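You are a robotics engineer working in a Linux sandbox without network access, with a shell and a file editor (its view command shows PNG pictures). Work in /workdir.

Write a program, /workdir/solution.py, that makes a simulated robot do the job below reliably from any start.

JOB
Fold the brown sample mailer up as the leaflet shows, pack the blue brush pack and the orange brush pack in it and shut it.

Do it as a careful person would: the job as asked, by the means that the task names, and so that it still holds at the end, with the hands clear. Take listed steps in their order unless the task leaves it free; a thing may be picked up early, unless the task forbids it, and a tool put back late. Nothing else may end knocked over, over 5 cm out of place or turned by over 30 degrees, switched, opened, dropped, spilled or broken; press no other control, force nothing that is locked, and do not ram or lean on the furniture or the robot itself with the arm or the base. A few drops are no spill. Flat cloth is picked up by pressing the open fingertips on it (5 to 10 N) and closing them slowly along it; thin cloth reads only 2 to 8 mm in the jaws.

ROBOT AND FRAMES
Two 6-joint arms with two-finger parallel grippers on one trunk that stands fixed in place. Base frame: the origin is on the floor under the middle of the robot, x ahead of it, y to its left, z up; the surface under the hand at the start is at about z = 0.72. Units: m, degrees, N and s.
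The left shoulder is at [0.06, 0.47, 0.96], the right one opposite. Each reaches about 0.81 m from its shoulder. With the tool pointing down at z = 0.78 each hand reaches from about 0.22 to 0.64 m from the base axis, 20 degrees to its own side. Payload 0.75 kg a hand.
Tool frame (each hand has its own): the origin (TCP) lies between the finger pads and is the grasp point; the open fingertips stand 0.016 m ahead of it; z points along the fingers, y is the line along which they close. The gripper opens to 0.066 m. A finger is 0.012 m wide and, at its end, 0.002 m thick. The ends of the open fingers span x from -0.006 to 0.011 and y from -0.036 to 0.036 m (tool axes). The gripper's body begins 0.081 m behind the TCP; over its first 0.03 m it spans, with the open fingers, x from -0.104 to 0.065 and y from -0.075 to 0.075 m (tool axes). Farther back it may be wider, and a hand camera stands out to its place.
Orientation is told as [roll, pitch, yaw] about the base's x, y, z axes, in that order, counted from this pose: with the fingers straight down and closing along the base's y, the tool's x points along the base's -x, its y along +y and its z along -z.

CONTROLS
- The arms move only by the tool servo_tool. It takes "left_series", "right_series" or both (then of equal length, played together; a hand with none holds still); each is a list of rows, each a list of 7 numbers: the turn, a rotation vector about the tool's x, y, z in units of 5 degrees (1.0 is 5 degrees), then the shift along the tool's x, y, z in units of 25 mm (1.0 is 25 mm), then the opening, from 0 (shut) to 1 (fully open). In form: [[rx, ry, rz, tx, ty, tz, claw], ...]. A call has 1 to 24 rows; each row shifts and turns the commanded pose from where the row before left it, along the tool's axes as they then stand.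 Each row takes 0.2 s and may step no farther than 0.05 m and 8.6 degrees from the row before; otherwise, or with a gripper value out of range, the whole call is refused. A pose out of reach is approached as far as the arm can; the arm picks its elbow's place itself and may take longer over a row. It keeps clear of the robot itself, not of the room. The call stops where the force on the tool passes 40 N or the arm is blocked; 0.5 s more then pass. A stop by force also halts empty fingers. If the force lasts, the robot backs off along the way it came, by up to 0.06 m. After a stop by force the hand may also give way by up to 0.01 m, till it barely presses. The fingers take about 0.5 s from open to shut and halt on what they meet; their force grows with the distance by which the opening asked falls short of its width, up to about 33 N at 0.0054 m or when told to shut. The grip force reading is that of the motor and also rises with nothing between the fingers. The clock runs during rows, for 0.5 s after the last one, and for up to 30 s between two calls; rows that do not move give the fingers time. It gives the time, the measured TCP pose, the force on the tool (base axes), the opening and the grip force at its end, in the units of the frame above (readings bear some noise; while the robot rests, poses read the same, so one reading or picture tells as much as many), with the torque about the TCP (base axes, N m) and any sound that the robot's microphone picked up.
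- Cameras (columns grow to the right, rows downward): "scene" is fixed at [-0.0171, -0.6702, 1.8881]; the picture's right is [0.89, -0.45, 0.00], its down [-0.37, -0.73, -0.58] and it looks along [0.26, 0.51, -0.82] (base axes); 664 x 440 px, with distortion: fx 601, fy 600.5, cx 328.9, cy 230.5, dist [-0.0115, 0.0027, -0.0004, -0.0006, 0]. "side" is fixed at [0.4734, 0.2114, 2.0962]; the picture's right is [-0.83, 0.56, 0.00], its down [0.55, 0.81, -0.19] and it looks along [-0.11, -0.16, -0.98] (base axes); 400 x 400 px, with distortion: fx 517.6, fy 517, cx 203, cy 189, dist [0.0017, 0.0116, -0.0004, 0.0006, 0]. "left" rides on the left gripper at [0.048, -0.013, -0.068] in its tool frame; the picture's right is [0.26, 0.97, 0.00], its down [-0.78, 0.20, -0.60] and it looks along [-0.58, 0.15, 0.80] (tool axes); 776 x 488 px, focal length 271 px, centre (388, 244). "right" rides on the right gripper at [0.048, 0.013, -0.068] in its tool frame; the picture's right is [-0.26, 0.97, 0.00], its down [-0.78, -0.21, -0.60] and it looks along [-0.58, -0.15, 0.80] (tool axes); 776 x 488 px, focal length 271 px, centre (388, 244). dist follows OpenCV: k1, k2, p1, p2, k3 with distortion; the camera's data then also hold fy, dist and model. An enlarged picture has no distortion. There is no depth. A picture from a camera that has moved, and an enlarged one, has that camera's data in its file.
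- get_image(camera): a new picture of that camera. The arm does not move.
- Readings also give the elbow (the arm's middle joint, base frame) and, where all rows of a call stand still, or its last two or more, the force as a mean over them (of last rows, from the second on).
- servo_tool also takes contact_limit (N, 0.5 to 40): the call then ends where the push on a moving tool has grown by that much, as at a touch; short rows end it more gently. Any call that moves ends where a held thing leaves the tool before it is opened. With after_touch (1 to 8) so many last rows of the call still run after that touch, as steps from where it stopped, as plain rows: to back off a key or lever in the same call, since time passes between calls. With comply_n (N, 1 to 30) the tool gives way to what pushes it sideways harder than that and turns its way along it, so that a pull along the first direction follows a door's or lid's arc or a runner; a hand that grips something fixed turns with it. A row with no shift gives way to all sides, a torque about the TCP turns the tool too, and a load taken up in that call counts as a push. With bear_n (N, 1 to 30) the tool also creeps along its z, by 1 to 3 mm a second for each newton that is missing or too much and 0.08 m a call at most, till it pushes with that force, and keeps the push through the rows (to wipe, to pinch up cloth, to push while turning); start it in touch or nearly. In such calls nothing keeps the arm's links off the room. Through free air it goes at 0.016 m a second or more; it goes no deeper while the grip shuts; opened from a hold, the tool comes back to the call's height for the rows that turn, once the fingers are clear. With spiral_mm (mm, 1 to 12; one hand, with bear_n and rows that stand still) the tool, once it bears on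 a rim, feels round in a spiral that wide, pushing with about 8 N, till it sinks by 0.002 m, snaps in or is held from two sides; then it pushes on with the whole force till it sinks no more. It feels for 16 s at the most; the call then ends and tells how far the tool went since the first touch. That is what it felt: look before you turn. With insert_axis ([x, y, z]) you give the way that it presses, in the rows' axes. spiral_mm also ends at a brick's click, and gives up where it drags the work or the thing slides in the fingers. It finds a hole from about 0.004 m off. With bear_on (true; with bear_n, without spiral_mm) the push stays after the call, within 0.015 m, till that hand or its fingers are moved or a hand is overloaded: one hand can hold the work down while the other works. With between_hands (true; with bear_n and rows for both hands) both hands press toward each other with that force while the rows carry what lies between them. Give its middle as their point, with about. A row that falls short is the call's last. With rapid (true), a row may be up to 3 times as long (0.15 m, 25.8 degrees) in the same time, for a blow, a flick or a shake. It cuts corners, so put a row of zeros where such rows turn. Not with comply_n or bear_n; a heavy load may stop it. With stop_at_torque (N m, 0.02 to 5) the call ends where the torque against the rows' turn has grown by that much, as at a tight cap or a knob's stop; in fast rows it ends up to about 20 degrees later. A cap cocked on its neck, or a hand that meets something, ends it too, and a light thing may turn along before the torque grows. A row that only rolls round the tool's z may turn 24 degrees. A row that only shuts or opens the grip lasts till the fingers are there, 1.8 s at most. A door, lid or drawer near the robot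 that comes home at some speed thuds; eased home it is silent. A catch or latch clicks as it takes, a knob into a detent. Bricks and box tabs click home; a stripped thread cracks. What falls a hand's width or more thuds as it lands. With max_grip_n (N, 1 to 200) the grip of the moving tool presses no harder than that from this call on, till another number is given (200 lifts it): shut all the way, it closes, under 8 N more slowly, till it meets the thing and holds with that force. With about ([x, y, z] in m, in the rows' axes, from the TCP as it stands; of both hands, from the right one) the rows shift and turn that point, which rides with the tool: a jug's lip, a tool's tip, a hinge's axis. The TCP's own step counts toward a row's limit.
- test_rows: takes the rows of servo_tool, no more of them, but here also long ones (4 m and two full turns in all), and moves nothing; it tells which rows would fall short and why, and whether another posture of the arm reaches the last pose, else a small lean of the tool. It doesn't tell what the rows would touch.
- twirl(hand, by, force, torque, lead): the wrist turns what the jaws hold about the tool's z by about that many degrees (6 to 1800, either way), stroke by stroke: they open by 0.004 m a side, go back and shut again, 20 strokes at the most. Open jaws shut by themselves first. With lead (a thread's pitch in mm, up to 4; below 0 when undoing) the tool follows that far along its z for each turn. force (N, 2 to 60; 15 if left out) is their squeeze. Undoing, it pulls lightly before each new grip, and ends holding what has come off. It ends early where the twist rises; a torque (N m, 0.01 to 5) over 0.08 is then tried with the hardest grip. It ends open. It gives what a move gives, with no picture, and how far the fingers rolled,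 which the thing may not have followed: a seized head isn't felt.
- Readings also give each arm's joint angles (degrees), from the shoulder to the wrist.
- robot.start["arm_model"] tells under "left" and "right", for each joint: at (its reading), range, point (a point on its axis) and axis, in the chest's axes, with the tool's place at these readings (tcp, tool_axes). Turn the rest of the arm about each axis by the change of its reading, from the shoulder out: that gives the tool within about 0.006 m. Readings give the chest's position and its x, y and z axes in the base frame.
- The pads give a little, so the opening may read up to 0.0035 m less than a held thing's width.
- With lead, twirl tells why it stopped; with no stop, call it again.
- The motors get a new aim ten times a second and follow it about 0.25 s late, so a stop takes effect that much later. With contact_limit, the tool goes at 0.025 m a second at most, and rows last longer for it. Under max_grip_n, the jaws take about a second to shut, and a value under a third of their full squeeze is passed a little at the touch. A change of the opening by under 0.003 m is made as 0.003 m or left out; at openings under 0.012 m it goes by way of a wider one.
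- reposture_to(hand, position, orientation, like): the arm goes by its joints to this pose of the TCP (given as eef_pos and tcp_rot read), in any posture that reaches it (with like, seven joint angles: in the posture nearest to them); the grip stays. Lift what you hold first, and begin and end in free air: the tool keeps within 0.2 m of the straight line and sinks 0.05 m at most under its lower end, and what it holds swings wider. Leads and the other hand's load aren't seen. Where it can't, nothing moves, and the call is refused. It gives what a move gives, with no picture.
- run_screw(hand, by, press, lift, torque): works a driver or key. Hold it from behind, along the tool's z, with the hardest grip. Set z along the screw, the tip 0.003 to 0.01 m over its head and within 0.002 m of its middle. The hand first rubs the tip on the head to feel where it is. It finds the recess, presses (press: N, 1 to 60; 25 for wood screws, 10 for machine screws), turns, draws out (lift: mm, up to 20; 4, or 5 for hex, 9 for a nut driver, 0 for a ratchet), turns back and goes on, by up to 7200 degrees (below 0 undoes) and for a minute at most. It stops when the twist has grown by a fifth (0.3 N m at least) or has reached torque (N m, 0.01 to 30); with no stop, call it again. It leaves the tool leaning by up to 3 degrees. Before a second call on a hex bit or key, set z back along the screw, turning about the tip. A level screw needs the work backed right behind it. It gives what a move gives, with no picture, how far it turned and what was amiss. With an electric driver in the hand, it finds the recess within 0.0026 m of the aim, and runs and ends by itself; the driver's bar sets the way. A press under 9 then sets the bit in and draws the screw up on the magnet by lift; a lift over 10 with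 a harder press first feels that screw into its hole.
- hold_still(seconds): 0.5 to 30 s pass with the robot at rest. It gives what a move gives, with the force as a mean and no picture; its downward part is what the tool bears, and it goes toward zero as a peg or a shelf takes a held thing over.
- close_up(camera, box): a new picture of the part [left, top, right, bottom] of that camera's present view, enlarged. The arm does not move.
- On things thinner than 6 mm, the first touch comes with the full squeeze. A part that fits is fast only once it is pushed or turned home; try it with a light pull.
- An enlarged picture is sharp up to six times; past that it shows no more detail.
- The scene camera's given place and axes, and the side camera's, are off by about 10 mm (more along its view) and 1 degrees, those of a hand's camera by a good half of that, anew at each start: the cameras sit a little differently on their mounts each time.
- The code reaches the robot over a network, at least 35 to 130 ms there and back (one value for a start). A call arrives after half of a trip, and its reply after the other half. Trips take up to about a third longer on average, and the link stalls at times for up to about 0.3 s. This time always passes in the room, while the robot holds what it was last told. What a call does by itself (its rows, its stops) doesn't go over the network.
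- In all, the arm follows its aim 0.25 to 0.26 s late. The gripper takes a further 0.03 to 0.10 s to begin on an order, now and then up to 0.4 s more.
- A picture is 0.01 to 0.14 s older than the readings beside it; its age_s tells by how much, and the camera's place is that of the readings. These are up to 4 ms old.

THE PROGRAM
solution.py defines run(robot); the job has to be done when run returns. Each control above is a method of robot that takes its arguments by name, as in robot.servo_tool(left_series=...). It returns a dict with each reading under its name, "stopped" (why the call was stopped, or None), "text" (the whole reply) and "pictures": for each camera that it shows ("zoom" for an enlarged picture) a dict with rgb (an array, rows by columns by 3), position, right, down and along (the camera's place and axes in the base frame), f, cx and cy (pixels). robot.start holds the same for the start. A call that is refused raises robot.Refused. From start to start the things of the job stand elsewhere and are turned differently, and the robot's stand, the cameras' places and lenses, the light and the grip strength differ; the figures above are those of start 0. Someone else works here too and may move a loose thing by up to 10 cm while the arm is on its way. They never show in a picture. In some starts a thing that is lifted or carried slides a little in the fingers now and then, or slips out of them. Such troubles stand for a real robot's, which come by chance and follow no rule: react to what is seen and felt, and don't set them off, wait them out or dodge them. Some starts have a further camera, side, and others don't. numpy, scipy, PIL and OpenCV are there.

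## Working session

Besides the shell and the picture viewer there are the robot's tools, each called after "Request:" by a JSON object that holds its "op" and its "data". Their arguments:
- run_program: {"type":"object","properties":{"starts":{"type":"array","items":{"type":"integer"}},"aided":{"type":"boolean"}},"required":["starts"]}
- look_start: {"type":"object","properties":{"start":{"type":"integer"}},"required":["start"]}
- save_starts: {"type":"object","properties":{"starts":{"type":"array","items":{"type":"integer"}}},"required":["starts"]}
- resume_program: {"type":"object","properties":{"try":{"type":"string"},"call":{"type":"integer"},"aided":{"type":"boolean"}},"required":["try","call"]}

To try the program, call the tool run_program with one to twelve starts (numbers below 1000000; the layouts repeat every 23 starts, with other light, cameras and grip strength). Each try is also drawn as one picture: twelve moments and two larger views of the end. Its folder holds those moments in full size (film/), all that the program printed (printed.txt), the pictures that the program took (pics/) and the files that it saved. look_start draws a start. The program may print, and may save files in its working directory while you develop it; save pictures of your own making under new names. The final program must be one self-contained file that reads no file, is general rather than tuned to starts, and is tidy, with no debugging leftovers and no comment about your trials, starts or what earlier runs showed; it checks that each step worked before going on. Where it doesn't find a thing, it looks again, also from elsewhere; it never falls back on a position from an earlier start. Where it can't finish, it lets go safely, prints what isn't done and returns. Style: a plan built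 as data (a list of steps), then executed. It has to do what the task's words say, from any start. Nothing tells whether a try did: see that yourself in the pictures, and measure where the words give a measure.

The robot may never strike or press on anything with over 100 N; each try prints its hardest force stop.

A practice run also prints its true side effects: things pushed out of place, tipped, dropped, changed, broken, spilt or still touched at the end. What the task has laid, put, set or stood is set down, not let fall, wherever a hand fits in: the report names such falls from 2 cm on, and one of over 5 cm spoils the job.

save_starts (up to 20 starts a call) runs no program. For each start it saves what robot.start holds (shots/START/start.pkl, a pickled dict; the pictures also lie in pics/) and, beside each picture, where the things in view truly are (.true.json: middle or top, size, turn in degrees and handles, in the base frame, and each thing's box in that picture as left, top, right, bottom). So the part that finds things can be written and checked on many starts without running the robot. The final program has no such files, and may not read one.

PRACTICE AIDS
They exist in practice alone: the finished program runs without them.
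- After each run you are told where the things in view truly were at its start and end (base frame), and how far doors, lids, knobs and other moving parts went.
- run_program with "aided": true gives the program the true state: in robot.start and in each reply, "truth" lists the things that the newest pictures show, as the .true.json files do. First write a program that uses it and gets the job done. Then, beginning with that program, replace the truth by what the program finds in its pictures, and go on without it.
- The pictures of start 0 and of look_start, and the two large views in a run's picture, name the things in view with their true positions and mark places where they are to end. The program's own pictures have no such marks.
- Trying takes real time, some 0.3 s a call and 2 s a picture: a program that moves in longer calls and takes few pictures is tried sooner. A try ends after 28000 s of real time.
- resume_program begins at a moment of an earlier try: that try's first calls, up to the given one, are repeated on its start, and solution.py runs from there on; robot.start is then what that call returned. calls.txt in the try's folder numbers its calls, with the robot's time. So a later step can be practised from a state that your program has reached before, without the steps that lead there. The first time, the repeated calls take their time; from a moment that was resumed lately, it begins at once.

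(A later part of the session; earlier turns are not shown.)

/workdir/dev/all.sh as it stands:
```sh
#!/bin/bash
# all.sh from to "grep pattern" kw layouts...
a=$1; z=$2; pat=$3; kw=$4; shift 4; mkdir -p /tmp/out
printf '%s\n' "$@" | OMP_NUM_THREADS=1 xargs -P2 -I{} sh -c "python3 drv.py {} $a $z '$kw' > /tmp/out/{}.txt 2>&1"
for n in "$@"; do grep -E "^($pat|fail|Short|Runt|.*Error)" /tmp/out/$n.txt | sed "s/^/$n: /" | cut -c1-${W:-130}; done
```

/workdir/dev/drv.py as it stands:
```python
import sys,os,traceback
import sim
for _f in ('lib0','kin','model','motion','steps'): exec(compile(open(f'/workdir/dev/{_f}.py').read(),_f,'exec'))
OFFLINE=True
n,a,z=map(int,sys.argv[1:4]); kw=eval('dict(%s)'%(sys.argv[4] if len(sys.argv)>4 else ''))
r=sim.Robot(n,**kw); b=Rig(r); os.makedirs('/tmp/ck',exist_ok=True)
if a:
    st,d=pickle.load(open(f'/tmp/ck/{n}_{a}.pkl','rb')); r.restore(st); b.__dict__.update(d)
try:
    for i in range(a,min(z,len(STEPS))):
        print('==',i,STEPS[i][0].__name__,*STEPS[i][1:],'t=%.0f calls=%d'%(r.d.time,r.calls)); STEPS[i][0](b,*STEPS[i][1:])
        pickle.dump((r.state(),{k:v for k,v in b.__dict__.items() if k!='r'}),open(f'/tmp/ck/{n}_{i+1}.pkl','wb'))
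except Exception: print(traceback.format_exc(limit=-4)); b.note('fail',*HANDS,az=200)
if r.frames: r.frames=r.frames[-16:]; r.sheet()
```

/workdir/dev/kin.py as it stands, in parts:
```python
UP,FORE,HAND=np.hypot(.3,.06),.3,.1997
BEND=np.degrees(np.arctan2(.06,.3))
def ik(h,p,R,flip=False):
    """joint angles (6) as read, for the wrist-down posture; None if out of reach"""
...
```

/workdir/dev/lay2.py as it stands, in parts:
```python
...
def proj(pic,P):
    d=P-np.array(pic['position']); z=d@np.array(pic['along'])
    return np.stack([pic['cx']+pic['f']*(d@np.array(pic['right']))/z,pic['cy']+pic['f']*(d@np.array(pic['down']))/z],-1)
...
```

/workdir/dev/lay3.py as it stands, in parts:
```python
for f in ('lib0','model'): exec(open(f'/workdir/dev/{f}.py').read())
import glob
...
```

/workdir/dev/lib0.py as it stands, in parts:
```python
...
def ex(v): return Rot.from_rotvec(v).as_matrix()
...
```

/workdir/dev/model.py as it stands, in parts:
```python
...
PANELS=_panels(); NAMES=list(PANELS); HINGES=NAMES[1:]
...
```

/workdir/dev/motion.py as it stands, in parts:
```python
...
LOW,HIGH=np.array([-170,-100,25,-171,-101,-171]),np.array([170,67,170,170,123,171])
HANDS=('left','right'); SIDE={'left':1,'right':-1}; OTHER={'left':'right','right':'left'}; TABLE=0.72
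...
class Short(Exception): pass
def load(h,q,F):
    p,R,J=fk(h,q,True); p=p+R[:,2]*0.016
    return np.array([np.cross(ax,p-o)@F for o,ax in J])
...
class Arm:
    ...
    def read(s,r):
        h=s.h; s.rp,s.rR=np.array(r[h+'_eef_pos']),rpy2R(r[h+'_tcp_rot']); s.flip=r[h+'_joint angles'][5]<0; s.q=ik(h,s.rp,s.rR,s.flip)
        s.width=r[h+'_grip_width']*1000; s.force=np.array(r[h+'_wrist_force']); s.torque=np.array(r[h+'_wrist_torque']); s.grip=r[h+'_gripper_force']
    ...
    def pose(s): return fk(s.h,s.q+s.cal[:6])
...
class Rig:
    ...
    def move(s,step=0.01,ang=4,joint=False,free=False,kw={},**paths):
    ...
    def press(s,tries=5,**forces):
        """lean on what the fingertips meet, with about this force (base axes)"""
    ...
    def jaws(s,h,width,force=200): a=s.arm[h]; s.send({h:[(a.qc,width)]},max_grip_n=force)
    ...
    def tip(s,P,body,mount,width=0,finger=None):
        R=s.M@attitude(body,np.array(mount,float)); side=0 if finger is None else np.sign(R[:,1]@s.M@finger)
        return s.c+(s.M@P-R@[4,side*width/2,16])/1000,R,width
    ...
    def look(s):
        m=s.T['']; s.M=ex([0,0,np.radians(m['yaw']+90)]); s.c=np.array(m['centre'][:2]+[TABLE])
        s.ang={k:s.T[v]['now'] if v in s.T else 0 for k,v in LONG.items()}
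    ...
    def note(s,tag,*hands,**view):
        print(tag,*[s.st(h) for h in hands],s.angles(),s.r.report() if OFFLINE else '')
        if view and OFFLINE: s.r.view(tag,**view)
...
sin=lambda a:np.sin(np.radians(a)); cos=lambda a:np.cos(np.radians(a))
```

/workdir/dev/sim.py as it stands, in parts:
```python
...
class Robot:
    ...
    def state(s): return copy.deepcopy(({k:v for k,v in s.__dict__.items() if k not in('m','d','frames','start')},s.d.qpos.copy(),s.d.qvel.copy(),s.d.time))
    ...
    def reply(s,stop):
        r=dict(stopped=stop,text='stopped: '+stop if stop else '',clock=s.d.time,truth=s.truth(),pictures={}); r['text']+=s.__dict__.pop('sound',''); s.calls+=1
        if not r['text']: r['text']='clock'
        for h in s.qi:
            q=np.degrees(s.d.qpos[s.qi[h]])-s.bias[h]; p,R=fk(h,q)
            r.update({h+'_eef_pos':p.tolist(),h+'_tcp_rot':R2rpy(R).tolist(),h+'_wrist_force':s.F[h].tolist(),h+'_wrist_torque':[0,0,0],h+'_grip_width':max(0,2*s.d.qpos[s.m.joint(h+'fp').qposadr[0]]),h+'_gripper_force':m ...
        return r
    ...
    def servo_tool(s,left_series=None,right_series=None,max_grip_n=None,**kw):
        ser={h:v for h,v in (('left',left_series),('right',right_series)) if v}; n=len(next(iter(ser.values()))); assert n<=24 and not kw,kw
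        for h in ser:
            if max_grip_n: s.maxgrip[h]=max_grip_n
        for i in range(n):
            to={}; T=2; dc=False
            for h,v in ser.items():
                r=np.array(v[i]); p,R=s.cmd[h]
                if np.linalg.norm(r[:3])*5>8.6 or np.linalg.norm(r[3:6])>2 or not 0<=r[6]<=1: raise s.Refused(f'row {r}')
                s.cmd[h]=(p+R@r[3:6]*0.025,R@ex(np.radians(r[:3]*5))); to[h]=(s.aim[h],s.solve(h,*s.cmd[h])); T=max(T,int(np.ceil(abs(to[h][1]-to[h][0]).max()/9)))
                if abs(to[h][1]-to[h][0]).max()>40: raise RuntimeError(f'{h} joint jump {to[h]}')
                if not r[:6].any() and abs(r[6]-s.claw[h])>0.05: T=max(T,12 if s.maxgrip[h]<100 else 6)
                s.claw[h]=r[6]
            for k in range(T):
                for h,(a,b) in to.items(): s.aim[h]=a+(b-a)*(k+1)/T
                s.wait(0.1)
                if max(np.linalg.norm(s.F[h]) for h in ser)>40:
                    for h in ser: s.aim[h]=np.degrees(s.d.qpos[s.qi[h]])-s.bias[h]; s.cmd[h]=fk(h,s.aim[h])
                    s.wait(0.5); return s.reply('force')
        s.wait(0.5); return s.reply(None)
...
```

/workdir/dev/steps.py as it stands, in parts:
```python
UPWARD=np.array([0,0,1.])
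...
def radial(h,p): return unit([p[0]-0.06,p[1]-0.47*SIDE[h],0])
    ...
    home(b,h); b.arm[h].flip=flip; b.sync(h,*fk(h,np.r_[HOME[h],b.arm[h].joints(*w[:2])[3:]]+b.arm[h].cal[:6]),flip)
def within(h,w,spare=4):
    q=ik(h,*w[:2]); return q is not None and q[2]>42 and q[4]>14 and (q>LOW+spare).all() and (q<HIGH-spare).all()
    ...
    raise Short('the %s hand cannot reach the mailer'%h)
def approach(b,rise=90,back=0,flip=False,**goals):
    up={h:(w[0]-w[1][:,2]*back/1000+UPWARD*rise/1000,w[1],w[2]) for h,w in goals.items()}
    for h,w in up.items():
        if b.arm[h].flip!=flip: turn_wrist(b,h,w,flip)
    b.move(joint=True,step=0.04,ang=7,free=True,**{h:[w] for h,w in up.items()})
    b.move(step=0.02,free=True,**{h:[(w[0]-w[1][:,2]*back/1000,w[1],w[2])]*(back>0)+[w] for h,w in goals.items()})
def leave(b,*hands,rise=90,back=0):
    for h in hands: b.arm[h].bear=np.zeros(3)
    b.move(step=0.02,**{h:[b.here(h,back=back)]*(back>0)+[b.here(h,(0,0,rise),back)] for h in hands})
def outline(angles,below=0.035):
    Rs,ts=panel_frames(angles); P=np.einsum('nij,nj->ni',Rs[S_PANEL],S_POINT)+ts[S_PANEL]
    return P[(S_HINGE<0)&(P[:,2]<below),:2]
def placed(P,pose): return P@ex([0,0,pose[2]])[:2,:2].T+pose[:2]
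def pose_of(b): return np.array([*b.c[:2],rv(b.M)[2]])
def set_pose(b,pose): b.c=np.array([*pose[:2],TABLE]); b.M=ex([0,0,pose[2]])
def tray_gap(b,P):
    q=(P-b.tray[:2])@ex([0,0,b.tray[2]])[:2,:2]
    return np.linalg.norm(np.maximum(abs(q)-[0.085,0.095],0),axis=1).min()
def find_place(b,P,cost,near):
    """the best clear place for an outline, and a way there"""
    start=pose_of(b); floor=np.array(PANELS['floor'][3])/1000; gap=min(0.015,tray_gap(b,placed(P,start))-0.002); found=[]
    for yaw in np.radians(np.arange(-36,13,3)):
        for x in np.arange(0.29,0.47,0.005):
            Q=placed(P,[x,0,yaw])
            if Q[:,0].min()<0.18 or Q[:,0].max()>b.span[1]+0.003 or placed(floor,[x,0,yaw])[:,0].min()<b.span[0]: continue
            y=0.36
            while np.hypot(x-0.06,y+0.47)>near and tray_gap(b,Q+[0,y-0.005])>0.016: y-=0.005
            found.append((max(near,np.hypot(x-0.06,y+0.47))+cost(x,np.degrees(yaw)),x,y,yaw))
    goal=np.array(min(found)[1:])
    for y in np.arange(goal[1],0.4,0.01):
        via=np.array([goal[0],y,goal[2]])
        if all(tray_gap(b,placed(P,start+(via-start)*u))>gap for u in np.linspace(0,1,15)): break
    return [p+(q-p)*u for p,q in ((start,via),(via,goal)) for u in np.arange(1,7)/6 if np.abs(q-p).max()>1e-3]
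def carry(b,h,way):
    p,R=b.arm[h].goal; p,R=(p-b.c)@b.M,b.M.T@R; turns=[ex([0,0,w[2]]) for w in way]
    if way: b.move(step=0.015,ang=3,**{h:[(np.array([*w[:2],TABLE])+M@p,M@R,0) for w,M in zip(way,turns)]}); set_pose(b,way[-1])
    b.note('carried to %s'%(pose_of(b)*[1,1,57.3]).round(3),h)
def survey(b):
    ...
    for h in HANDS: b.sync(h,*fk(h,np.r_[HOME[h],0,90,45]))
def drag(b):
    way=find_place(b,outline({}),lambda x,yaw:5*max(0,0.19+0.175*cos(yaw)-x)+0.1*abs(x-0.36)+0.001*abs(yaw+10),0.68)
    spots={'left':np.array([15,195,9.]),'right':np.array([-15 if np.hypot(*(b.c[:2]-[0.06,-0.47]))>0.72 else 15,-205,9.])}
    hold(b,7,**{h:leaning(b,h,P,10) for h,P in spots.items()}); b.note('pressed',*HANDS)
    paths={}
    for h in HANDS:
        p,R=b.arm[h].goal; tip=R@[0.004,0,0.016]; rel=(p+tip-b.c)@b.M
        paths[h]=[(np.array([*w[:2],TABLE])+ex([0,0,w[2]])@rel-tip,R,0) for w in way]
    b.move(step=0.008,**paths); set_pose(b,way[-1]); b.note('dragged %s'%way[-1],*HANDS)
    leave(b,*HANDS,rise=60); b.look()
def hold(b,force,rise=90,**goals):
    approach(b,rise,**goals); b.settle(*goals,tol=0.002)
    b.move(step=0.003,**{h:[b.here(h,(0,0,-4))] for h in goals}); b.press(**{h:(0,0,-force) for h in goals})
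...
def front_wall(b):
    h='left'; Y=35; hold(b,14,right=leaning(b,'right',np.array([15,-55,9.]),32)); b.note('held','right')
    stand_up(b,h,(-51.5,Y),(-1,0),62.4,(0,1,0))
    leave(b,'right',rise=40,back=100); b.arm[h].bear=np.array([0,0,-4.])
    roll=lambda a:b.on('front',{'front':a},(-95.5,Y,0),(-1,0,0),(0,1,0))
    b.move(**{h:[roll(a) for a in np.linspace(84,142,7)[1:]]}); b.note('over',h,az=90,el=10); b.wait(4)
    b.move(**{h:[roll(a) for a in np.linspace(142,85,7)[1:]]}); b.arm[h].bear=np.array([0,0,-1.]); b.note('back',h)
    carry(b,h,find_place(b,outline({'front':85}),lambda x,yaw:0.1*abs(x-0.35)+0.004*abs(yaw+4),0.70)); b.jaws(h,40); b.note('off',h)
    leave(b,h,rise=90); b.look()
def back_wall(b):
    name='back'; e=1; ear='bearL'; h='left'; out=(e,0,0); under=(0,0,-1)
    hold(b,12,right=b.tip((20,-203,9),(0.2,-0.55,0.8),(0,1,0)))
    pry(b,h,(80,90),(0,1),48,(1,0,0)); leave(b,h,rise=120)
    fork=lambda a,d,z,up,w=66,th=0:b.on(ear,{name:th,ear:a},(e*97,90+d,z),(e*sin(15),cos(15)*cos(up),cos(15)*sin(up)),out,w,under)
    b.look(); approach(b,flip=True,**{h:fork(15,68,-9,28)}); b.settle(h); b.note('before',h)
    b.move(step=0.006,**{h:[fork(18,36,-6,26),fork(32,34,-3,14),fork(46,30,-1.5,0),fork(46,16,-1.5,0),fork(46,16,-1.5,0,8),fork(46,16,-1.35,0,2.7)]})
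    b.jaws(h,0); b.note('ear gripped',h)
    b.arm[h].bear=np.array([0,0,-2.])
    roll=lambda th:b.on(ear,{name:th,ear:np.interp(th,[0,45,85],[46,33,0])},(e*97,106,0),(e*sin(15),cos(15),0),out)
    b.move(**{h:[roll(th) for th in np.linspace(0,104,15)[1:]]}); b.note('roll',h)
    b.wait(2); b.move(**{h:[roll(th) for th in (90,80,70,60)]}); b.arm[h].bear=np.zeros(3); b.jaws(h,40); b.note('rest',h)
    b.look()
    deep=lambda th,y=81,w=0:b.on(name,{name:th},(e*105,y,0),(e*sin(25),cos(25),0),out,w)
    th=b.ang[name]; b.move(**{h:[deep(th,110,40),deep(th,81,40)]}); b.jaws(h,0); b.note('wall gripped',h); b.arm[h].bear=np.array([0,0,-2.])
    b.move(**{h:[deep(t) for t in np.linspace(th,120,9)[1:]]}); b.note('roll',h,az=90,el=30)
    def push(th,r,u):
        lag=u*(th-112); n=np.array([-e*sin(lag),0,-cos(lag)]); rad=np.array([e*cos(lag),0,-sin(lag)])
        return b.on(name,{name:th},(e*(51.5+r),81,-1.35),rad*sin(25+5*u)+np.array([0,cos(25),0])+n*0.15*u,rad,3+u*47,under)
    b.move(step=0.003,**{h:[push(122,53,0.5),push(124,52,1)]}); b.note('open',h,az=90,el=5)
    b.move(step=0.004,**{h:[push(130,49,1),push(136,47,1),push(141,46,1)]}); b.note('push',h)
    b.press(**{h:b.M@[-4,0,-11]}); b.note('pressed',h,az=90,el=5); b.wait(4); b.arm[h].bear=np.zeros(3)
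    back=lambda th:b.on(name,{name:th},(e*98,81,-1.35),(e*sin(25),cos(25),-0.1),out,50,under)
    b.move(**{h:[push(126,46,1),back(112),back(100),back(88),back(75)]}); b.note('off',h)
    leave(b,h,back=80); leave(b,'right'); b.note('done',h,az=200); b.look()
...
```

```bash
cd /workdir/dev; python3 - <<'E'
s=open('steps.py').read()
a=s.index('def within('); z=s.index('def approach')
s=s[:a]+'''def margin(h,p,R):
    q=ik(h,p,R); return -99 if q is None else min(*(q-LOW),*(HIGH-q),q[4]-10)
def leaning(b,h,P,way):
    """the most upright way in which the shut fingertips can follow a point of the mailer"""
    out=radial(h,b.c+b.M@P/1000)@b.M; options=[]
    for t in range(-15,54,3):
        p,R,_=w=b.tip(P,UPWARD*cos(t)-out*sin(t),out)
        spare=min(margin(h,p+shift_of(b,P,pose),R) for pose in [pose_of(b)]+way); options.append((min(spare,10)-0.1*abs(t),spare,t,w))
    _,spare,_,w=max(options)
    if spare<0: raise Short('the %s hand cannot reach the mailer'%h)
    return w
def shift_of(b,P,pose): return np.array([*pose[:2],TABLE])-b.c+(ex([0,0,pose[2]])-b.M)@P/1000
'''+s[z:]
a=s.index('def find_place('); z=s.index('def carry')
s=s[:a]+'''def find_place(b,P,best,scale):
    """the clear place for an outline that is nearest to the best one, and a way there"""
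    start=pose_of(b); floor=np.array(PANELS['floor'][3])/1000; gap=min(0.015,tray_gap(b,placed(P,start))-0.002)
    grid=np.stack(np.meshgrid(np.arange(0.29,0.47,0.005),np.arange(-0.04,0.36,0.01),np.arange(-40,21,2)),-1).reshape(-1,3)
    for goal in grid[np.argsort((((grid-best)/scale)**2).sum(1))]*[1,1,np.pi/180]:
        Q=placed(P,goal)
        if Q[:,0].min()>0.18 and Q[:,0].max()<b.span[1]+0.003 and placed(floor,goal)[:,0].min()>b.span[0]-0.015 and tray_gap(b,Q)>0.016 and tray_gap(b,placed(P*0.5,goal))>0: break
    for y in np.arange(goal[1],0.4,0.01):
        via=np.array([goal[0],y,goal[2]])
        if all(tray_gap(b,placed(P,start+(via-start)*u))>gap for u in np.linspace(0,1,15)): break
    return [p+(q-p)*u for p,q in ((start,via),(via,goal)) for u in np.arange(1,7)/6 if np.abs(q-p).max()>1e-3]
'''+s[z:]
a=s.index('def drag('); z=s.index('def hold')
s=s[:a]+'''def drag(b):
    way=find_place(b,outline({}),(0.355,0.17,-12),(0.01,0.03,12))
    spots={'left':np.array([15,125,9.]),'right':np.array([-30 if np.hypot(*(b.c[:2]-[0.06,-0.47]))>0.72 else 10,-208,9.])}
    hold(b,7,**{h:leaning(b,h,P,way) for h,P in spots.items()}); b.note('pressed',*HANDS)
    for i in range(0,len(way),3):
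        b.move(step=0.008,**{h:[(b.arm[h].goal[0]+shift_of(b,P,w),b.arm[h].goal[1],0) for w in way[i:i+3]] for h,P in spots.items()}); set_pose(b,way[i+2]); b.note('part',*HANDS)
        b.press(tries=1,**{h:(0,0,-7) for h in HANDS})
    b.note('dragged %s'%(pose_of(b)*[1,1,57.3]).round(3),*HANDS)
    leave(b,*HANDS,rise=60); b.look()
'''+s[z:]
s=s.replace("leaning(b,'right',np.array([15,-55,9.]),32)","b.tip((15,-55,9),(-0.12,-0.6,0.79),(0.2,1,0))")
s=s.replace("lambda x,yaw:0.1*abs(x-0.35)+0.004*abs(yaw+4),0.70","(0.35,0.16,-3),(0.03,0.03,4)")
s=s.replace("    if way: b.move(step=0.015","    b.norec=True\n    if way: b.move(step=0.015").replace("    b.note('carried to","    b.norec=False; b.note('carried to")
open('steps.py','w').write(s)
s=open('drv.py').read()
s=s.replace("try:\n","""REC=[]; _j=Arm.joints
def _rec(a,p,R):
    if hasattr(b,'c') and not getattr(b,'norec',False) and np.linalg.norm(p[:2]-b.c[:2])<0.3 and p[2]<0.96: REC.append((a.h,(p-b.c)@b.M,b.M.T@R,a.flip))
    return _j(a,p,R)
Arm.joints=_rec
try:
""",1).replace("        pickle.dump((r.state()","        pickle.dump(REC,open(f'/tmp/ck/rec{i}.pkl','wb')); REC=[]\n        pickle.dump((r.state()")
open('drv.py','w').write(s)
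E
cat > region.py <<'E'
import sys
for _f in ('lib0','kin','model','motion'): exec(open(f'/workdir/dev/{_f}.py').read())
def ikv(h,p,R,flip):
    sg=1 if h=='left' else -1; w=p-HAND*R[:,:,2]-[.06,.47*sg,.96]
    az=np.arctan2(w[:,1],w[:,0]); r=np.hypot(w[:,0],w[:,1]); c=(r*r+w[:,2]**2-UP*UP-FORE*FORE)/(2*UP*FORE); e=np.arccos(np.clip(c,-1,1)); a=np.arctan2(r,w[:,2])-np.arctan2(FORE*np.sin(e),UP+FORE*np.cos(e))
    Q=Rot.from_euler('ZY',np.stack([az,a+e],1)).as_matrix().transpose(0,2,1)@R
    q6=np.arccos(np.clip(Q[:,2,2],-1,1)); q5=np.arctan2(Q[:,1,2],Q[:,0,2]); q7=np.arctan2(Q[:,2,1],-Q[:,2,0])
    if flip: q5,q6,q7=q5-np.sign(q5)*np.pi,-q6,q7-np.sign(q7)*np.pi
    return np.degrees(np.stack([-sg*az,a,e,-sg*q5,q6,-q7*sg],1))+[0,-BEND,BEND,0,0,0]
BODY=np.array([(x,y,z) for x in(-30,30) for y in(-76,76) for z in(-70,-100)]+[(-104,y,z) for y in(-24,24) for z in(-85,-135)]+[(66,y,z) for y in(-27,27) for z in(-72,-95)]+[(x,y,-230) for x in(-35,35) for y in(-40,40)])/1000
rec=sum((pickle.load(open(f'/tmp/ck/rec{i}.pkl','rb')) for i in sys.argv[1].split(',')),[]); yaws=eval(sys.argv[2]); xs=np.arange(0.29,0.42,0.02); ys=np.arange(*eval(sys.argv[3]) if len(sys.argv)>3 else (0.04,0.27,0.03))
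print('    x:',*['%5.2f'%x for x in xs])
out=[[] for y in ys]
for yaw in yaws:
    M=ex([0,0,np.radians(yaw)])
    for j,y in enumerate(ys):
        row=''
        for x in xs:
            worst=(99,'')
            for h in HANDS:
                for fl in (False,True):
                    S=[r for r in rec if r[0]==h and r[3]==fl]
                    if not S: continue
                    p=np.array([r[1] for r in S])@M.T+[x,y,.72]; R=M@np.array([r[2] for r in S]); q=ikv(h,p,R,fl)
                    m=np.minimum(q-LOW,HIGH-q); m[:,4]=np.minimum(m[:,4],abs(q[:,4])-10); m=m.min(0); worst=min(worst,(m.min(),h[0]+str(m.argmin()+1)))
                    B=p[:,None]+BODY@R.transpose(0,2,1); worst=min(worst,((np.maximum(B[...,0]-0.175,B[...,2]-0.848).min()*300),h[0]+'P'))
            row+='%3d%s '%(np.floor(max(worst[0],-99)),worst[1])
        out[j].append(row)
for j,y in enumerate(ys): print('y%5.2f'%y,'| '.join(out[j]))
E
time W=140 ./all.sh 0 4 "part|drag|carried|done" "" 8 12; python3 region.py 2 "(-25,-12,0)" "(0.10,0.27,0.03)"; python3 region.py 3 "(-15,-3,8)" "(0.10,0.27,0.03)"
```

```text
8: Short: the right hand cannot reach the mailer
8: fail l[-70 203 328] F[0 0 0] w66 r[-275 -509  326] F[0 0 0] w66  |m [0 0] 0 t0 
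12: part l[ 12 127   3] F[-2  0  5] w0 r[  13 -213    3] F[ 2 -2  7] w0  |m [-9 -8] 4 t0 L.tipp>outerL:7 L.tipm>outerL:7 R.tipp>innerR:9 R.t
12: part l[  8 123   3] F[-3 -3  9] w0 r[  21 -215    3] F[ 3 -2  7] w0  |m [ -7 -11] 6 t0 L.tipp>outerL:7 L.tipm>outerL:7 R.tipp>innerR:6 R
12: dragged [ 0.35   0.17  -8.001] l[  8 123   3] F[0 0 9] w0 r[  21 -215    3] F[0 0 7] w0  |m [ -7 -11] 6 t0 L.tipp>outerL:4 L.tipm>outerL
12: carried to [ 0.35  0.16 -2.  ] l[-56  36  44] F[0 0 0] w3 front=84 back=2 |m [-1  3] -0 t1 L.tipp>front:33 L.tipm>front:33
12: done l[ 57 156 173] F[0 0 0] w50 topR=0 |m [-6 -2] 1 t0 R.tipp>innerR:8 R.tipm>innerR:10
    x:  0.29  0.31  0.33  0.35  0.37  0.39  0.41
y 0.10 -12lP  -6lP  -6l2 -14l2 -20l2 -19l2 -19l2 | -15lP -10lP  -6r5  -4l2 -10l2 -20l2 -19l2 | -15lP -11lP  -6lP   0lP  -2l2  -7l2 -20l2 
y 0.13 -12lP  -6lP   0lP  -5l2 -11l2 -20l2 -19l2 | -15lP -10lP  -5lP  -1r5  -3l2 -10l2 -20l2 | -15lP -11lP  -6lP   0lP   2l2  -2l2  -7l2 
y 0.16 -12lP  -6lP   0lP   1l2  -4l2 -10l2 -20l2 | -15lP -10lP  -5lP   1lP   1l2  -3l2 -10l2 | -15lP -11lP  -6lP   0lP   6lP   2l2  -2l2 
y 0.19 -12lP  -6lP   0lP   5l2   1l2  -4l2 -10l2 | -15lP -10lP  -5lP   1lP   5l2   1l2  -4l2 | -15lP -11lP  -6lP   0lP   2r2  -1r2  -5r2 
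y 0.22 -12lP  -6lP   0lP   1r2  -1r2  -4r2  -8r2 | -15lP -10lP  -5lP   1r2  -2r2  -5r2 -10r2 | -15lP -11lP  -6lP  -3r2  -7r2 -13r2 -18r2 
y 0.25 -12lP  -6lP  -6r2 -10r2 -18r2 -18r2 -18r2 | -15lP -10lP  -6r2 -10r2 -18r2 -18r2 -18r2 | -15lP -11lP -11r2 -18r2 -18r2 -18r2 -18r2 
    x:  0.29  0.31  0.33  0.35  0.37  0.39  0.41
y 0.10   1rP   7rP   7l2   4l2   1l2  -3l2  -9l2 |   8lP  14lP  14l6  12l6  10l6   7l6   4l6 |  -2lP   4lP  10lP  15l6  13l6  10l6   8l6 
y 0.13   1rP   7rP   7l5   5l2   2l2  -2l2  -7l2 |   8lP  14lP  15l2  13l2  11l2   8l2   5l2 |  -2lP   4lP  10lP  15r2  13r2  10r2   7r2 
y 0.16   1rP   6l5   5l5   3l5   1l5  -1l2  -6l2 |   8lP  14lP  14l5  13l5  11l2   8l2   6l2 |  -2lP   4lP  10lP  13r2  10r2   7r2   3r2 
y 0.19   1rP   4l5   2l5   1l5  -1l5  -3l5  -6l2 |   8lP  12l5  11l5  10l5   9l5   8l5   6l2 |  -2lP   4lP  10lP   9r2   6r2   3r2  -2r2 
y 0.22   1rP   2l5   0l5  -2l5  -4l5  -6l5  -8l5 |   8lP  10l5   9l5   7l5   6l5   5l5   4l5 |  -2lP   4lP   8r2   5r2   2r2  -3r2 -10r2 
y 0.25   0l5  -1l5  -3l5  -4l5  -6l5  -8l5 -11l5 |   8l5   7l5   6l5   5l5   3l5   2l5   1l5 |  -2lP   4lP   3r2   0r2  -5r2 -14r2 -18r2 
real	0m32.896s
user	0m33.634s
sys	0m0.163s
```

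```bash
cd /workdir/dev; cat rect.py | cut -c1-200; ls ../shots/5 ../shots/5/pics; python3 -c "
import json;d=json.load(open('/workdir/shots/5/pics/000_scene.true.json'));print([t['name'] for t in (d if isinstance(d,list) else d['things'])])"
```

```text
exec(open('/workdir/dev/lib0.py').read())
L=pickle.load(open('/workdir/runs/005_start14/log.pkl','rb'))
L1=pickle.load(open('/workdir/runs/004_start14/log.pkl','rb'))
c=np.array([0.408,0.193,0.723]); a=np.radians(1.1)
# mailer frame: X towards the lid, Y to the left
M=np.array([[np.cos(a),-np.sin(a),0],[np.sin(a),np.cos(a),0],[0,0,1]])
def proj(pic,P):
    d=P-pic['position']; z=d@pic['along']
    return np.stack([pic['cx']+pic['f']*(d@pic['right'])/z,pic['cy']+pic['f']*(d@pic['down'])/z],-1)
def ortho(pic,s=0.0005):
    X,Y=np.meshgrid(np.arange(0.30,-0.14,-s),np.arange(0.25,-0.25,-s),indexing='ij')
    P=np.stack([X,Y,0*X],-1)@M.T+c
    uv=proj(pic,P).astype(np.float32)
    return cv2.remap(pic['rgb'],uv[...,0],uv[...,1],cv2.INTER_LINEAR)
if __name__=='__main__':
    o=[ortho(L[0]['pic']),ortho(L1[5]['pic'])]
    for im in o:
        for x in (-0.0515,0.0515,0.1145,0.2145): cv2.line(im,(0,int((0.3-x)/0.0005)),(1000,int((0.3-x)/0.0005)),(0,255,0),1)
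        for y in (-0.093,0.093,0.157,-0.157): cv2.line(im,(int((0.25-y)/0.0005),0),(int((0.25-y)/0.0005),1000),(0,255,0),1)
    Image.fromarray(np.hstack(o)).resize((1600,704)).save('/workdir/pics/m.png')
../shots/5:
pics
start.pkl

../shots/5/pics:
000_left.json
000_left.png
000_left.true.json
000_right.json
000_right.png
000_right.true.json
000_scene.json
000_scene.png
000_scene.true.json
000_side.json
000_side.png
000_side.true.json
['brown sample mailer', 'blue brush pack', 'brown sample mailer inside', 'orange brush pack', 'brown sample mailer left back ear', 'brown sample mailer back wall', 'brown sample mailer left outer wall', 'brown sample mailer left lid wing', 'brown sample mailer left wall top', 'brown sample mailer lid', 'brown sample mailer left inner wall', 'brown sample mailer left front ear', 'brown sample mailer right inner wall', 'brown sample mailer front wall', 'black sample tray', 'brown sample mailer right wall top']
```

```bash
cd /workdir/dev; cat > top.py <<'E'
import sys
for f in ('lib0',): exec(open(f'/workdir/dev/{f}.py').read())
ims=[]
for n in map(int,sys.argv[1:]):
    st=pickle.load(open(f'/workdir/shots/{n}/start.pkl','rb')); pic=st['pictures']['scene']; s=0.003
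    X,Y=np.meshgrid(np.arange(0.95,0.1,-s),np.arange(0.75,-0.45,-s),indexing='ij')
    uv=proj(pic,np.stack([X,Y,0*X+.72],-1)).astype(np.float32); im=cv2.remap(pic['rgb'],uv[...,0],uv[...,1],cv2.INTER_LINEAR)
    for x in np.arange(.2,.9,.1): im[int((.95-x)/s),::6]=(0,255,0)
    cv2.putText(im,str(n),(3,14),0,0.5,(255,0,0),1); ims.append(im)
Image.fromarray(np.vstack([np.hstack(ims[i:i+3]) for i in range(0,len(ims),3)])).save('/workdir/pics/m.png')
E
python3 top.py 5 11 3 0 16 8 4 17 6
```

```text
(no output)
```

View /workdir/pics/m.png

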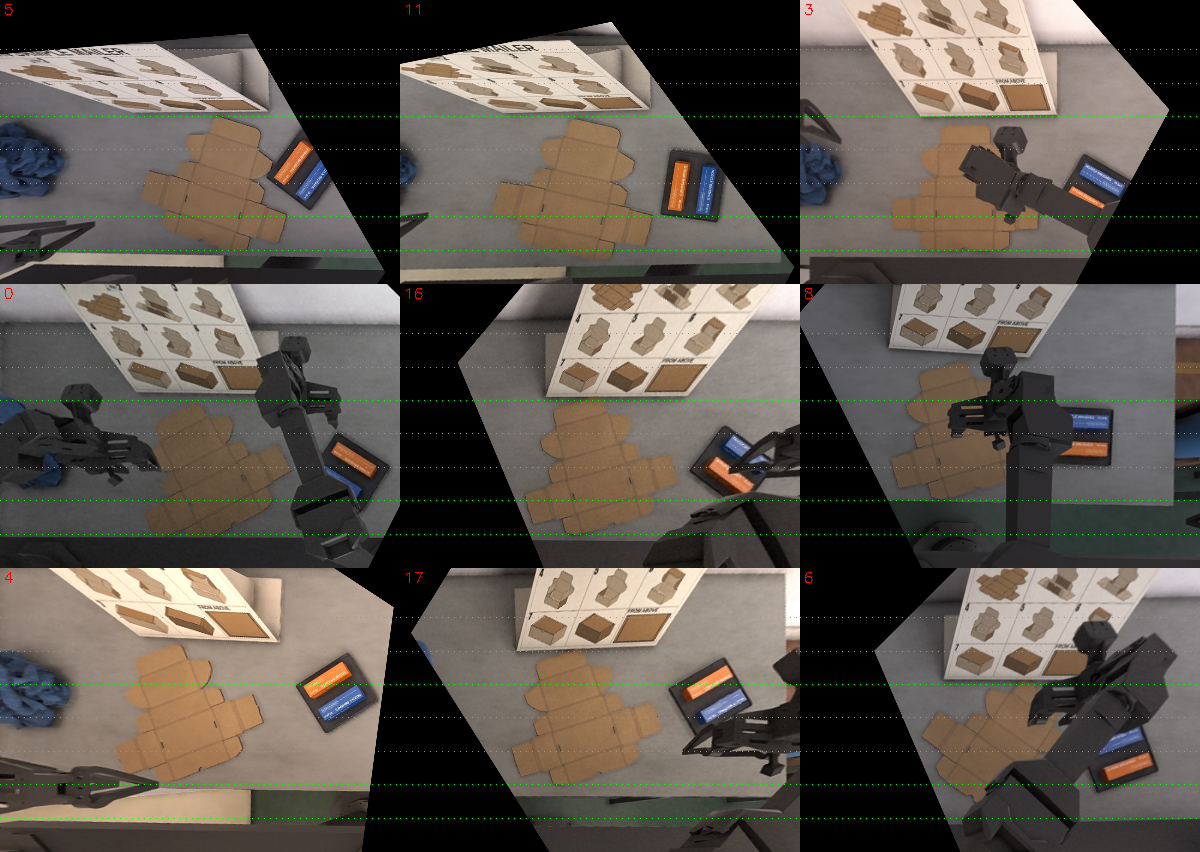

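```bash
cd /workdir/dev; python3 - <<'E'
s=open('steps.py').read()
s=s.replace("def find_place(b,P,best,scale):","def find_place(b,P,best,scale,front=0.1):").replace("        if Q[:,0].min()>0.18 and","        if min(Q[:,0].min(),goal[0]-front*np.cos(goal[2]))>0.178 and")
a=s.index('def drag('); z=s.index('def hold')
s=s[:a]+'''def slide(b,way,spots):
    """press on the flat blank with the fingertips and lead it along"""
    hold(b,7,**{h:leaning(b,h,P,way) for h,P in spots.items()})
    for i in range(0,len(way),3):
        if i: b.press(tries=1,**{h:(0,0,-7) for h in spots})
        b.move(step=0.008,**{h:[(b.arm[h].goal[0]+shift_of(b,P,w),b.arm[h].goal[1],0) for w in way[i:i+3]] for h,P in spots.items()}); set_pose(b,way[i+2])
    b.note('dragged %s'%(pose_of(b)*[1,1,57.3]).round(3),*spots)
    leave(b,*spots,rise=60); b.look()
def drag(b):
    for attempt in range(3):
        way=find_place(b,outline({}),(0.36,0.15,-12),(0.015,0.03,12),0.175)
        if not way: break
        try: slide(b,way,{'left':np.array([15,125,9.]),'right':np.array([0,-208,9.])}); break
        except Short: slide(b,find_place(b,outline({}),(0.36,0.15,np.degrees(pose_of(b)[2])),(0.03,0.03,0.1)),{'left':np.array([15,0,9.])})
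'''+s[z:]
s=s.replace("""    leave(b,'right',rise=40,back=100); b.arm[h].bear=np.array([0,0,-4.])
""","""    leave(b,'right',rise=40,back=100); b.arm[h].bear=np.array([0,0,-1.])
    carry(b,h,find_place(b,outline({'front':85}),(0.335,0.18,-2),(0.02,0.03,4),0.145)); b.arm[h].bear=np.array([0,0,-4.])
""").replace("""b.arm[h].bear=np.array([0,0,-1.]); b.note('back',h)
    carry(b,h,find_place(b,outline({'front':85}),(0.35,0.16,-3),(0.03,0.03,4))); b.jaws""","b.arm[h].bear=np.zeros(3); b.jaws").replace("h='left'; Y=35;","h='left'; Y=42;")
open('steps.py','w').write(s)
E
time W=120 ./all.sh 0 4 "drag|carried|over|done" "" 8 5 0 4 17 2 6 3
```

```text
8: dragged [ 0.39   0.28  16.001] l[18  1  3] F[ 3 -1  5] w0  |m [ 30 -16] -0 t0 L.tipp>floor:11 L.tipm>floor:11
8: dragged [ 0.39   0.28  16.001] l[18  1  3] F[ 2 -1  5] w0  |m [15 -8] -0 t0 L.tipp>floor:8 L.tipm>floor:8
8: dragged [0.365 0.19  0.   ] l[ 14 131   3] F[0 4 9] w0 r[   2 -207    5] F[0 2 6] w0  |m [4 6] 1 t0 R.tipp>innerR:8 R
8: carried to [0.365 0.19  0.   ] l[-48  40  49] F[ 5  3 11] w3 front=83 |m [10  3] 1 t0 R.tipp>floor:12 R.tipm>floor:12
8: over l[-14  41  32] F[0 0 8] w3 front=141 fearL=-2 fearR=-2 |m [-1  2] -0 t0 L.tipp>front:38 L.tipm>front:34
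8: Short: force
8: fail l[ 75 106  42] F[-2  1  5] w3 r[  20 -202    5] F[-1 -1 16] w0 back=51 lid=-3 bearL=27 |m [1 1] -0 t0 L.tipp>bea
5: dragged [  0.335   0.2   -32.002] l[ 12 120   3] F[-1 -2  8] w0 r[  20 -213    3] F[14 -8 12] w0  |m [ 7 -4] 3 t0 R.t
5: carried to [ 0.325  0.18  -2.   ] l[-56  42  44] F[-1  0  1] w3 front=81 back=3 fearR=-10 |m [-1  2] -0 t2 R.tipp>flo
5: over l[-17  42  27] F[ 1 -1  2] w3 front=138 back=4 fearL=-1 fearR=-4 |m [11  3] 0 t4 L.tipp>front:49 L.tipm>front:63
5: done l[ 57 156 173] F[0 0 0] w50 topR=0 |m [-5 -2] 1 t0 R.tipp>innerR:9 R.tipm>innerR:11
0: dragged [  0.345   0.15  -34.003] l[  7 124   3] F[-5  1 11] w0 r[  13 -210    2] F[ 5 -3 10] w0  |m [0 0] 3 t0 R.tip
0: carried to [ 0.33  0.18 -2.  ] l[-57  43  44] F[-1  0  1] w2 front=82 back=2 fearR=-9 |m [-2  3] -0 t2 R.tipp>floor:8
0: over l[-17  42  27] F[1 1 2] w3 front=140 fearL=-2 fearR=-5 |m [7 3] 0 t2 L.tipp>front:49 L.tipm>front:55
0: done l[ 57 156 173] F[0 0 0] w50 topR=0 |m [-5 -2] 1 t0 R.tipp>innerR:8 R.tipm>innerR:10
4: dragged [  0.36    0.15  -12.001] l[ 12 129   3] F[-1  2  9] w0 r[   4 -208    4] F[2 1 6] w0  |m [5 3] 3 t0 R.tipp>i
4: carried to [ 0.335  0.18  -2.   ] l[-56  42  44] F[-13   1   0] w2 fearR=-8 |m [-1  3] -0 t0 R.tipp>floor:8 R.tipm>fl
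4: over l[-17  42  27] F[-1 -1  2] w3 front=140 back=2 fearL=-2 fearR=-5 |m [5 4] 0 t1 L.tipp>front:47 L.tipm>front:52
4: done l[ 57 156 173] F[0 0 0] w50 topR=0 |m [-5 -2] 1 t0 R.tipp>innerR:10 R.tipm>innerR:12
17: dragged [  0.36    0.15  -12.001] l[ 14 130   3] F[0 2 8] w0 r[   3 -208    4] F[2 1 6] w0  |m [7 5] 2 t0 R.tipp>inn
17: carried to [ 0.345  0.18  -2.   ] l[-56  42  44] F[1 1 1] w2 fearR=-8 |m [-1  3] -0 t0 R.tipp>floor:10 R.tipm>floor:
17: over l[-17  42  27] F[-1 -1  2] w3 front=140 back=2 fearL=-2 fearR=-5 |m [5 4] 0 t1 L.tipp>front:45 L.tipm>front:59
17: Short: force
17: fail l[ 68 109  46] F[2 2 2] w3 r[  20 -203    5] F[ 1 -1 17] w0 back=68 lid=-2 bearL=15 |m [3 2] -1 t0 L.tipp>bearL
2: dragged [  0.35    0.19  -22.002] l[ 10 132   3] F[-2  4  9] w0 r[  -4 -207    4] F[-1  2  6] w0  |m [-4  8] -0 t0 R.
2: carried to [ 0.335  0.24  -2.   ] l[-53  44  47] F[-3  6 14] w3 front=84 fearR=0 |m [4 6] 1 t0 R.tipp>floor:9 R.tipm>
2: over l[-15  42  31] F[-1  1  9] w3 front=141 fearL=-3 fearR=-2 |m [0 4] 0 t0 L.tipp>front:38 L.tipm>front:34
2: done l[ 57 156 173] F[0 0 0] w50 topR=0 |m [-4 -2] 0 t0 R.tipp>innerR:9 R.tipm>innerR:12
6: dragged [  0.355   0.15  -36.003] l[8 8 3] F[-5  3 12] w0  |m [-6  8] 0 t0 R.rail>platform:37 L.tipp>floor:8 L.tipm>f
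6: dragged [  0.355   0.15  -36.003] l[6 7 3] F[-2  3 10] w0  |m [-6  7] 0 t0 R.rail>platform:40 L.tipp>floor:6 L.tipm>f
6: dragged [  0.34    0.15  -26.002] l[ 12 129   3] F[2 1 5] w0 r[   5 -235   30] F[0 0 0] w0  |m [-9  5] -5 t0 R.rail>p
6: carried to [ 0.335  0.18  -2.   ] l[-57  42  44] F[-1  0  1] w3 front=81 back=3 |m [-2  1] -0 t3 R.tipp>floor:8 R.tip
6: over l[-17  45  23] F[1 1 2] w3 front=139 fearL=-2 fearR=-2 |m [14  5] 1 t2 L.tipp>front:43 L.tipm>front:51
6: Short: force
6: fail l[ 71 109  45] F[ -2 -14  11] w2 r[  14 -208    4] F[ 1 -1 23] w0 back=64 bearL=19 |m [2 2] -1 t0 L.tipp>bearL:4
3: dragged [  0.335   0.19  -32.002] l[  1 134   3] F[-8  7 14] w0 r[  24 -197    3] F[ 9 21 -3] w0 topL=1 |m [ 0 13] 8 
3: Short: force
3: Short: force
3: fail l[1 6 3] F[-4  1 23] w0 r[  24 -197    3] F[ 0  0 12] w0  |m [ 0 13] 8 t0 tuck>leaflet:2 R.rail>platform:42 R.ti
real	1m50.179s
user	3m22.788s
sys	0m0.357s
```

```bash
cd /workdir/dev; python3 - <<'E'
s=open('steps.py').read()
a=s.index('def margin('); z=s.index('def shift_of')
s=s[:a]+'''BODY=np.array([(x,y,-70) for x in (-30,30) for y in (-76,76)]+[(-104,y,-85) for y in (-24,24)]+[(66,y,-72) for y in (-27,27)]+[(x,y,-130) for x in (-35,35) for y in (-40,40)])/1000
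def margin(h,p,R):
    q=ik(h,p,R); B=p+BODY@R.T
    return -99 if q is None else min(*(q-LOW),*(HIGH-q),q[4]-10,300*np.maximum(B[:,0]-0.175,B[:,2]-0.87).min())
SPOTS={'left':[(15,125,9),(85,65,9),(-20,200,9)],'right':[(0,-208,9),(15,-130,9),(85,-70,9)]}
def leaning(b,h,spots,way):
    """the spot and the most upright way in which the shut fingertips can follow the mailer"""
    options=[]
    for i,P in enumerate(np.array(spots,float)):
        out=radial(h,b.c+b.M@P/1000)@b.M
        for t in range(-15,54,4):
            p,R,_=w=b.tip(P,UPWARD*cos(t)-out*sin(t),out)
            spare=min(margin(h,p+shift_of(b,P,pose),R) for pose in [pose_of(b)]+way[2::3]); options.append((min(spare,6)-0.03*abs(t)-i,spare,P,w))
    _,spare,P,w=max(options,key=lambda o:o[0])
    return (P,w) if spare>0 else None
'''+s[z:]
a=s.index('def slide('); z=s.index('def hold')
s=s[:a]+'''def slide(b,way,grips):
    """press on the flat blank with the fingertips and lead it along"""
    hold(b,7,**{h:w for h,(_,w) in grips.items()})
    for i in range(0,len(way),3):
        if i: b.press(tries=1,**{h:(0,0,-7) for h in grips})
        b.move(step=0.008,**{h:[(b.arm[h].goal[0]+shift_of(b,P,w),b.arm[h].goal[1],0) for w in way[i:i+3]] for h,(P,_) in grips.items()}); set_pose(b,way[i+2])
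    b.note('dragged %s'%(pose_of(b)*[1,1,57.3]).round(3),*grips)
    leave(b,*grips,rise=60); b.look()
def drag(b):
    for attempt in range(3):
        way=find_place(b,outline({}),(0.36,0.15,-12),(0.015,0.03,10),0.172); grips={h:leaning(b,h,SPOTS[h],way) for h in HANDS}
        if all(grips.values()): return slide(b,way,grips)
        way=find_place(b,outline({}),(0.36,0.15,np.degrees(pose_of(b)[2])),(0.03,0.03,0.1)); slide(b,way,{'left':leaning(b,'left',[(15,0,9)],way)})
'''+s[z:]
s=s.replace("b.jaws(h,0); b.note('ear gripped'","b.jaws(h,0,15); b.note('ear gripped'").replace("leave(b,'right',rise=40,back=100)","leave(b,'right',rise=80,back=90)")
open('steps.py','w').write(s)
s=open('sim.py').read()
s=s.replace("                if max(np.linalg.norm(s.F[h]) for h in ser)>40:","                big=max(np.linalg.norm(s.F[h]) for h in ser)>40; over=big and getattr(s,'big',False); s.big=big\n                if over:")
open('sim.py','w').write(s)
E
time W=120 ./all.sh 0 4 "drag|done" "" 8 17 6 3 12 11 1 10
```

```text
8: dragged [ 0.39   0.28  16.001] l[18  1  3] F[ 3 -1  5] w0  |m [ 30 -16] -0 t0 L.tipp>floor:9 L.tipm>floor:9
8: dragged [ 0.39   0.28  16.001] l[18  1  3] F[ 2 -1  5] w0  |m [15 -8] -1 t0 L.tipp>floor:9 L.tipm>floor:9
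8: dragged [0.365 0.19  0.   ] l[ 14 132   3] F[0 3 9] w0 r[   3 -208    5] F[0 3 4] w0 topL=1 |m [4 4] 1 t0 R.tipp>inne
8: done l[ 57 156 173] F[0 0 0] w50  |m [-5 -2] 1 t0 R.tipp>innerR:8 R.tipm>innerR:10
17: dragged [  0.36    0.15  -12.001] l[ 14 132   3] F[0 3 8] w0 r[   4 -209    5] F[2 1 6] w0 topL=1 |m [5 2] 2 t0 R.ti
17: done l[ 57 156 173] F[0 0 0] w50  |m [-5 -2] 1 t0 R.tipp>innerR:8 R.tipm>innerR:10
6: dragged [  0.34    0.15  -26.002] l[ 16 128   3] F[2 1 5] w0 r[   7 -129    3] F[-2  2  6] w0  |m [-2  4] -4 t0 L.tip
6: done l[ 57 156 173] F[0 0 0] w50 topR=-0 innerR=0 |m [-5 -2] 1 t0 R.tipp>innerR:9 R.tipm>innerR:11
3: dragged [  0.33    0.18  -28.002] l[  3 133   3] F[-5  4 12] w0 r[  20 -129    5] F[1 2 6] w0 topL=1 |m [ 1 11] 6 t0 
3: done l[ 57 156 173] F[0 0 0] w50 topR=-0 innerR=0 |m [-3 -2] 1 t0 R.tipp>innerR:8 R.tipm>innerR:10
12: dragged [ 0.35   0.15  -8.001] l[  6 121   3] F[-5 -1 11] w0 r[  10 -214    3] F[ 4 -2  7] w0 topL=1 |m [-2 -9] 4 t0
12: done l[ 57 156 173] F[0 0 0] w50  |m [-5 -2] 1 t0 R.tipp>innerR:8 R.tipm>innerR:11
11: dragged [  0.335   0.17  -30.002] l[  3 130   3] F[-6  3 13] w0 r[  21 -128    3] F[1 2 6] w0 topL=1 |m [-2  6] 4 t0
11: done l[ 57 156 173] F[0 0 0] w50 topR=-0 innerR=0 |m [-4 -2] 1 t0 R.tipp>innerR:8 R.tipm>innerR:11
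1: dragged [ 0.355  0.17  -8.001] l[ 16 131   3] F[1 2 7] w0 r[  -1 -206    3] F[1 3 3] w0  |m [4 7] -1 t0 R.tipp>innerR
1: done l[ 57 156 173] F[0 0 0] w50 innerR=0 |m [-5 -2] 1 t0 R.tipp>innerR:8 R.tipm>innerR:11
10: dragged [  0.345   0.15  -20.001] l[  4 124   3] F[-6  1 13] w0 r[  10 -209    3] F[3 0 7] w0 topL=1 |m [-1 -2] 4 t0
10: done l[ 57 156 173] F[0 0 0] w50  |m [-5 -2] 1 t0 R.tipp>innerR:8 R.tipm>innerR:11
real	1m54.568s
user	3m41.462s
sys	0m0.369s
```

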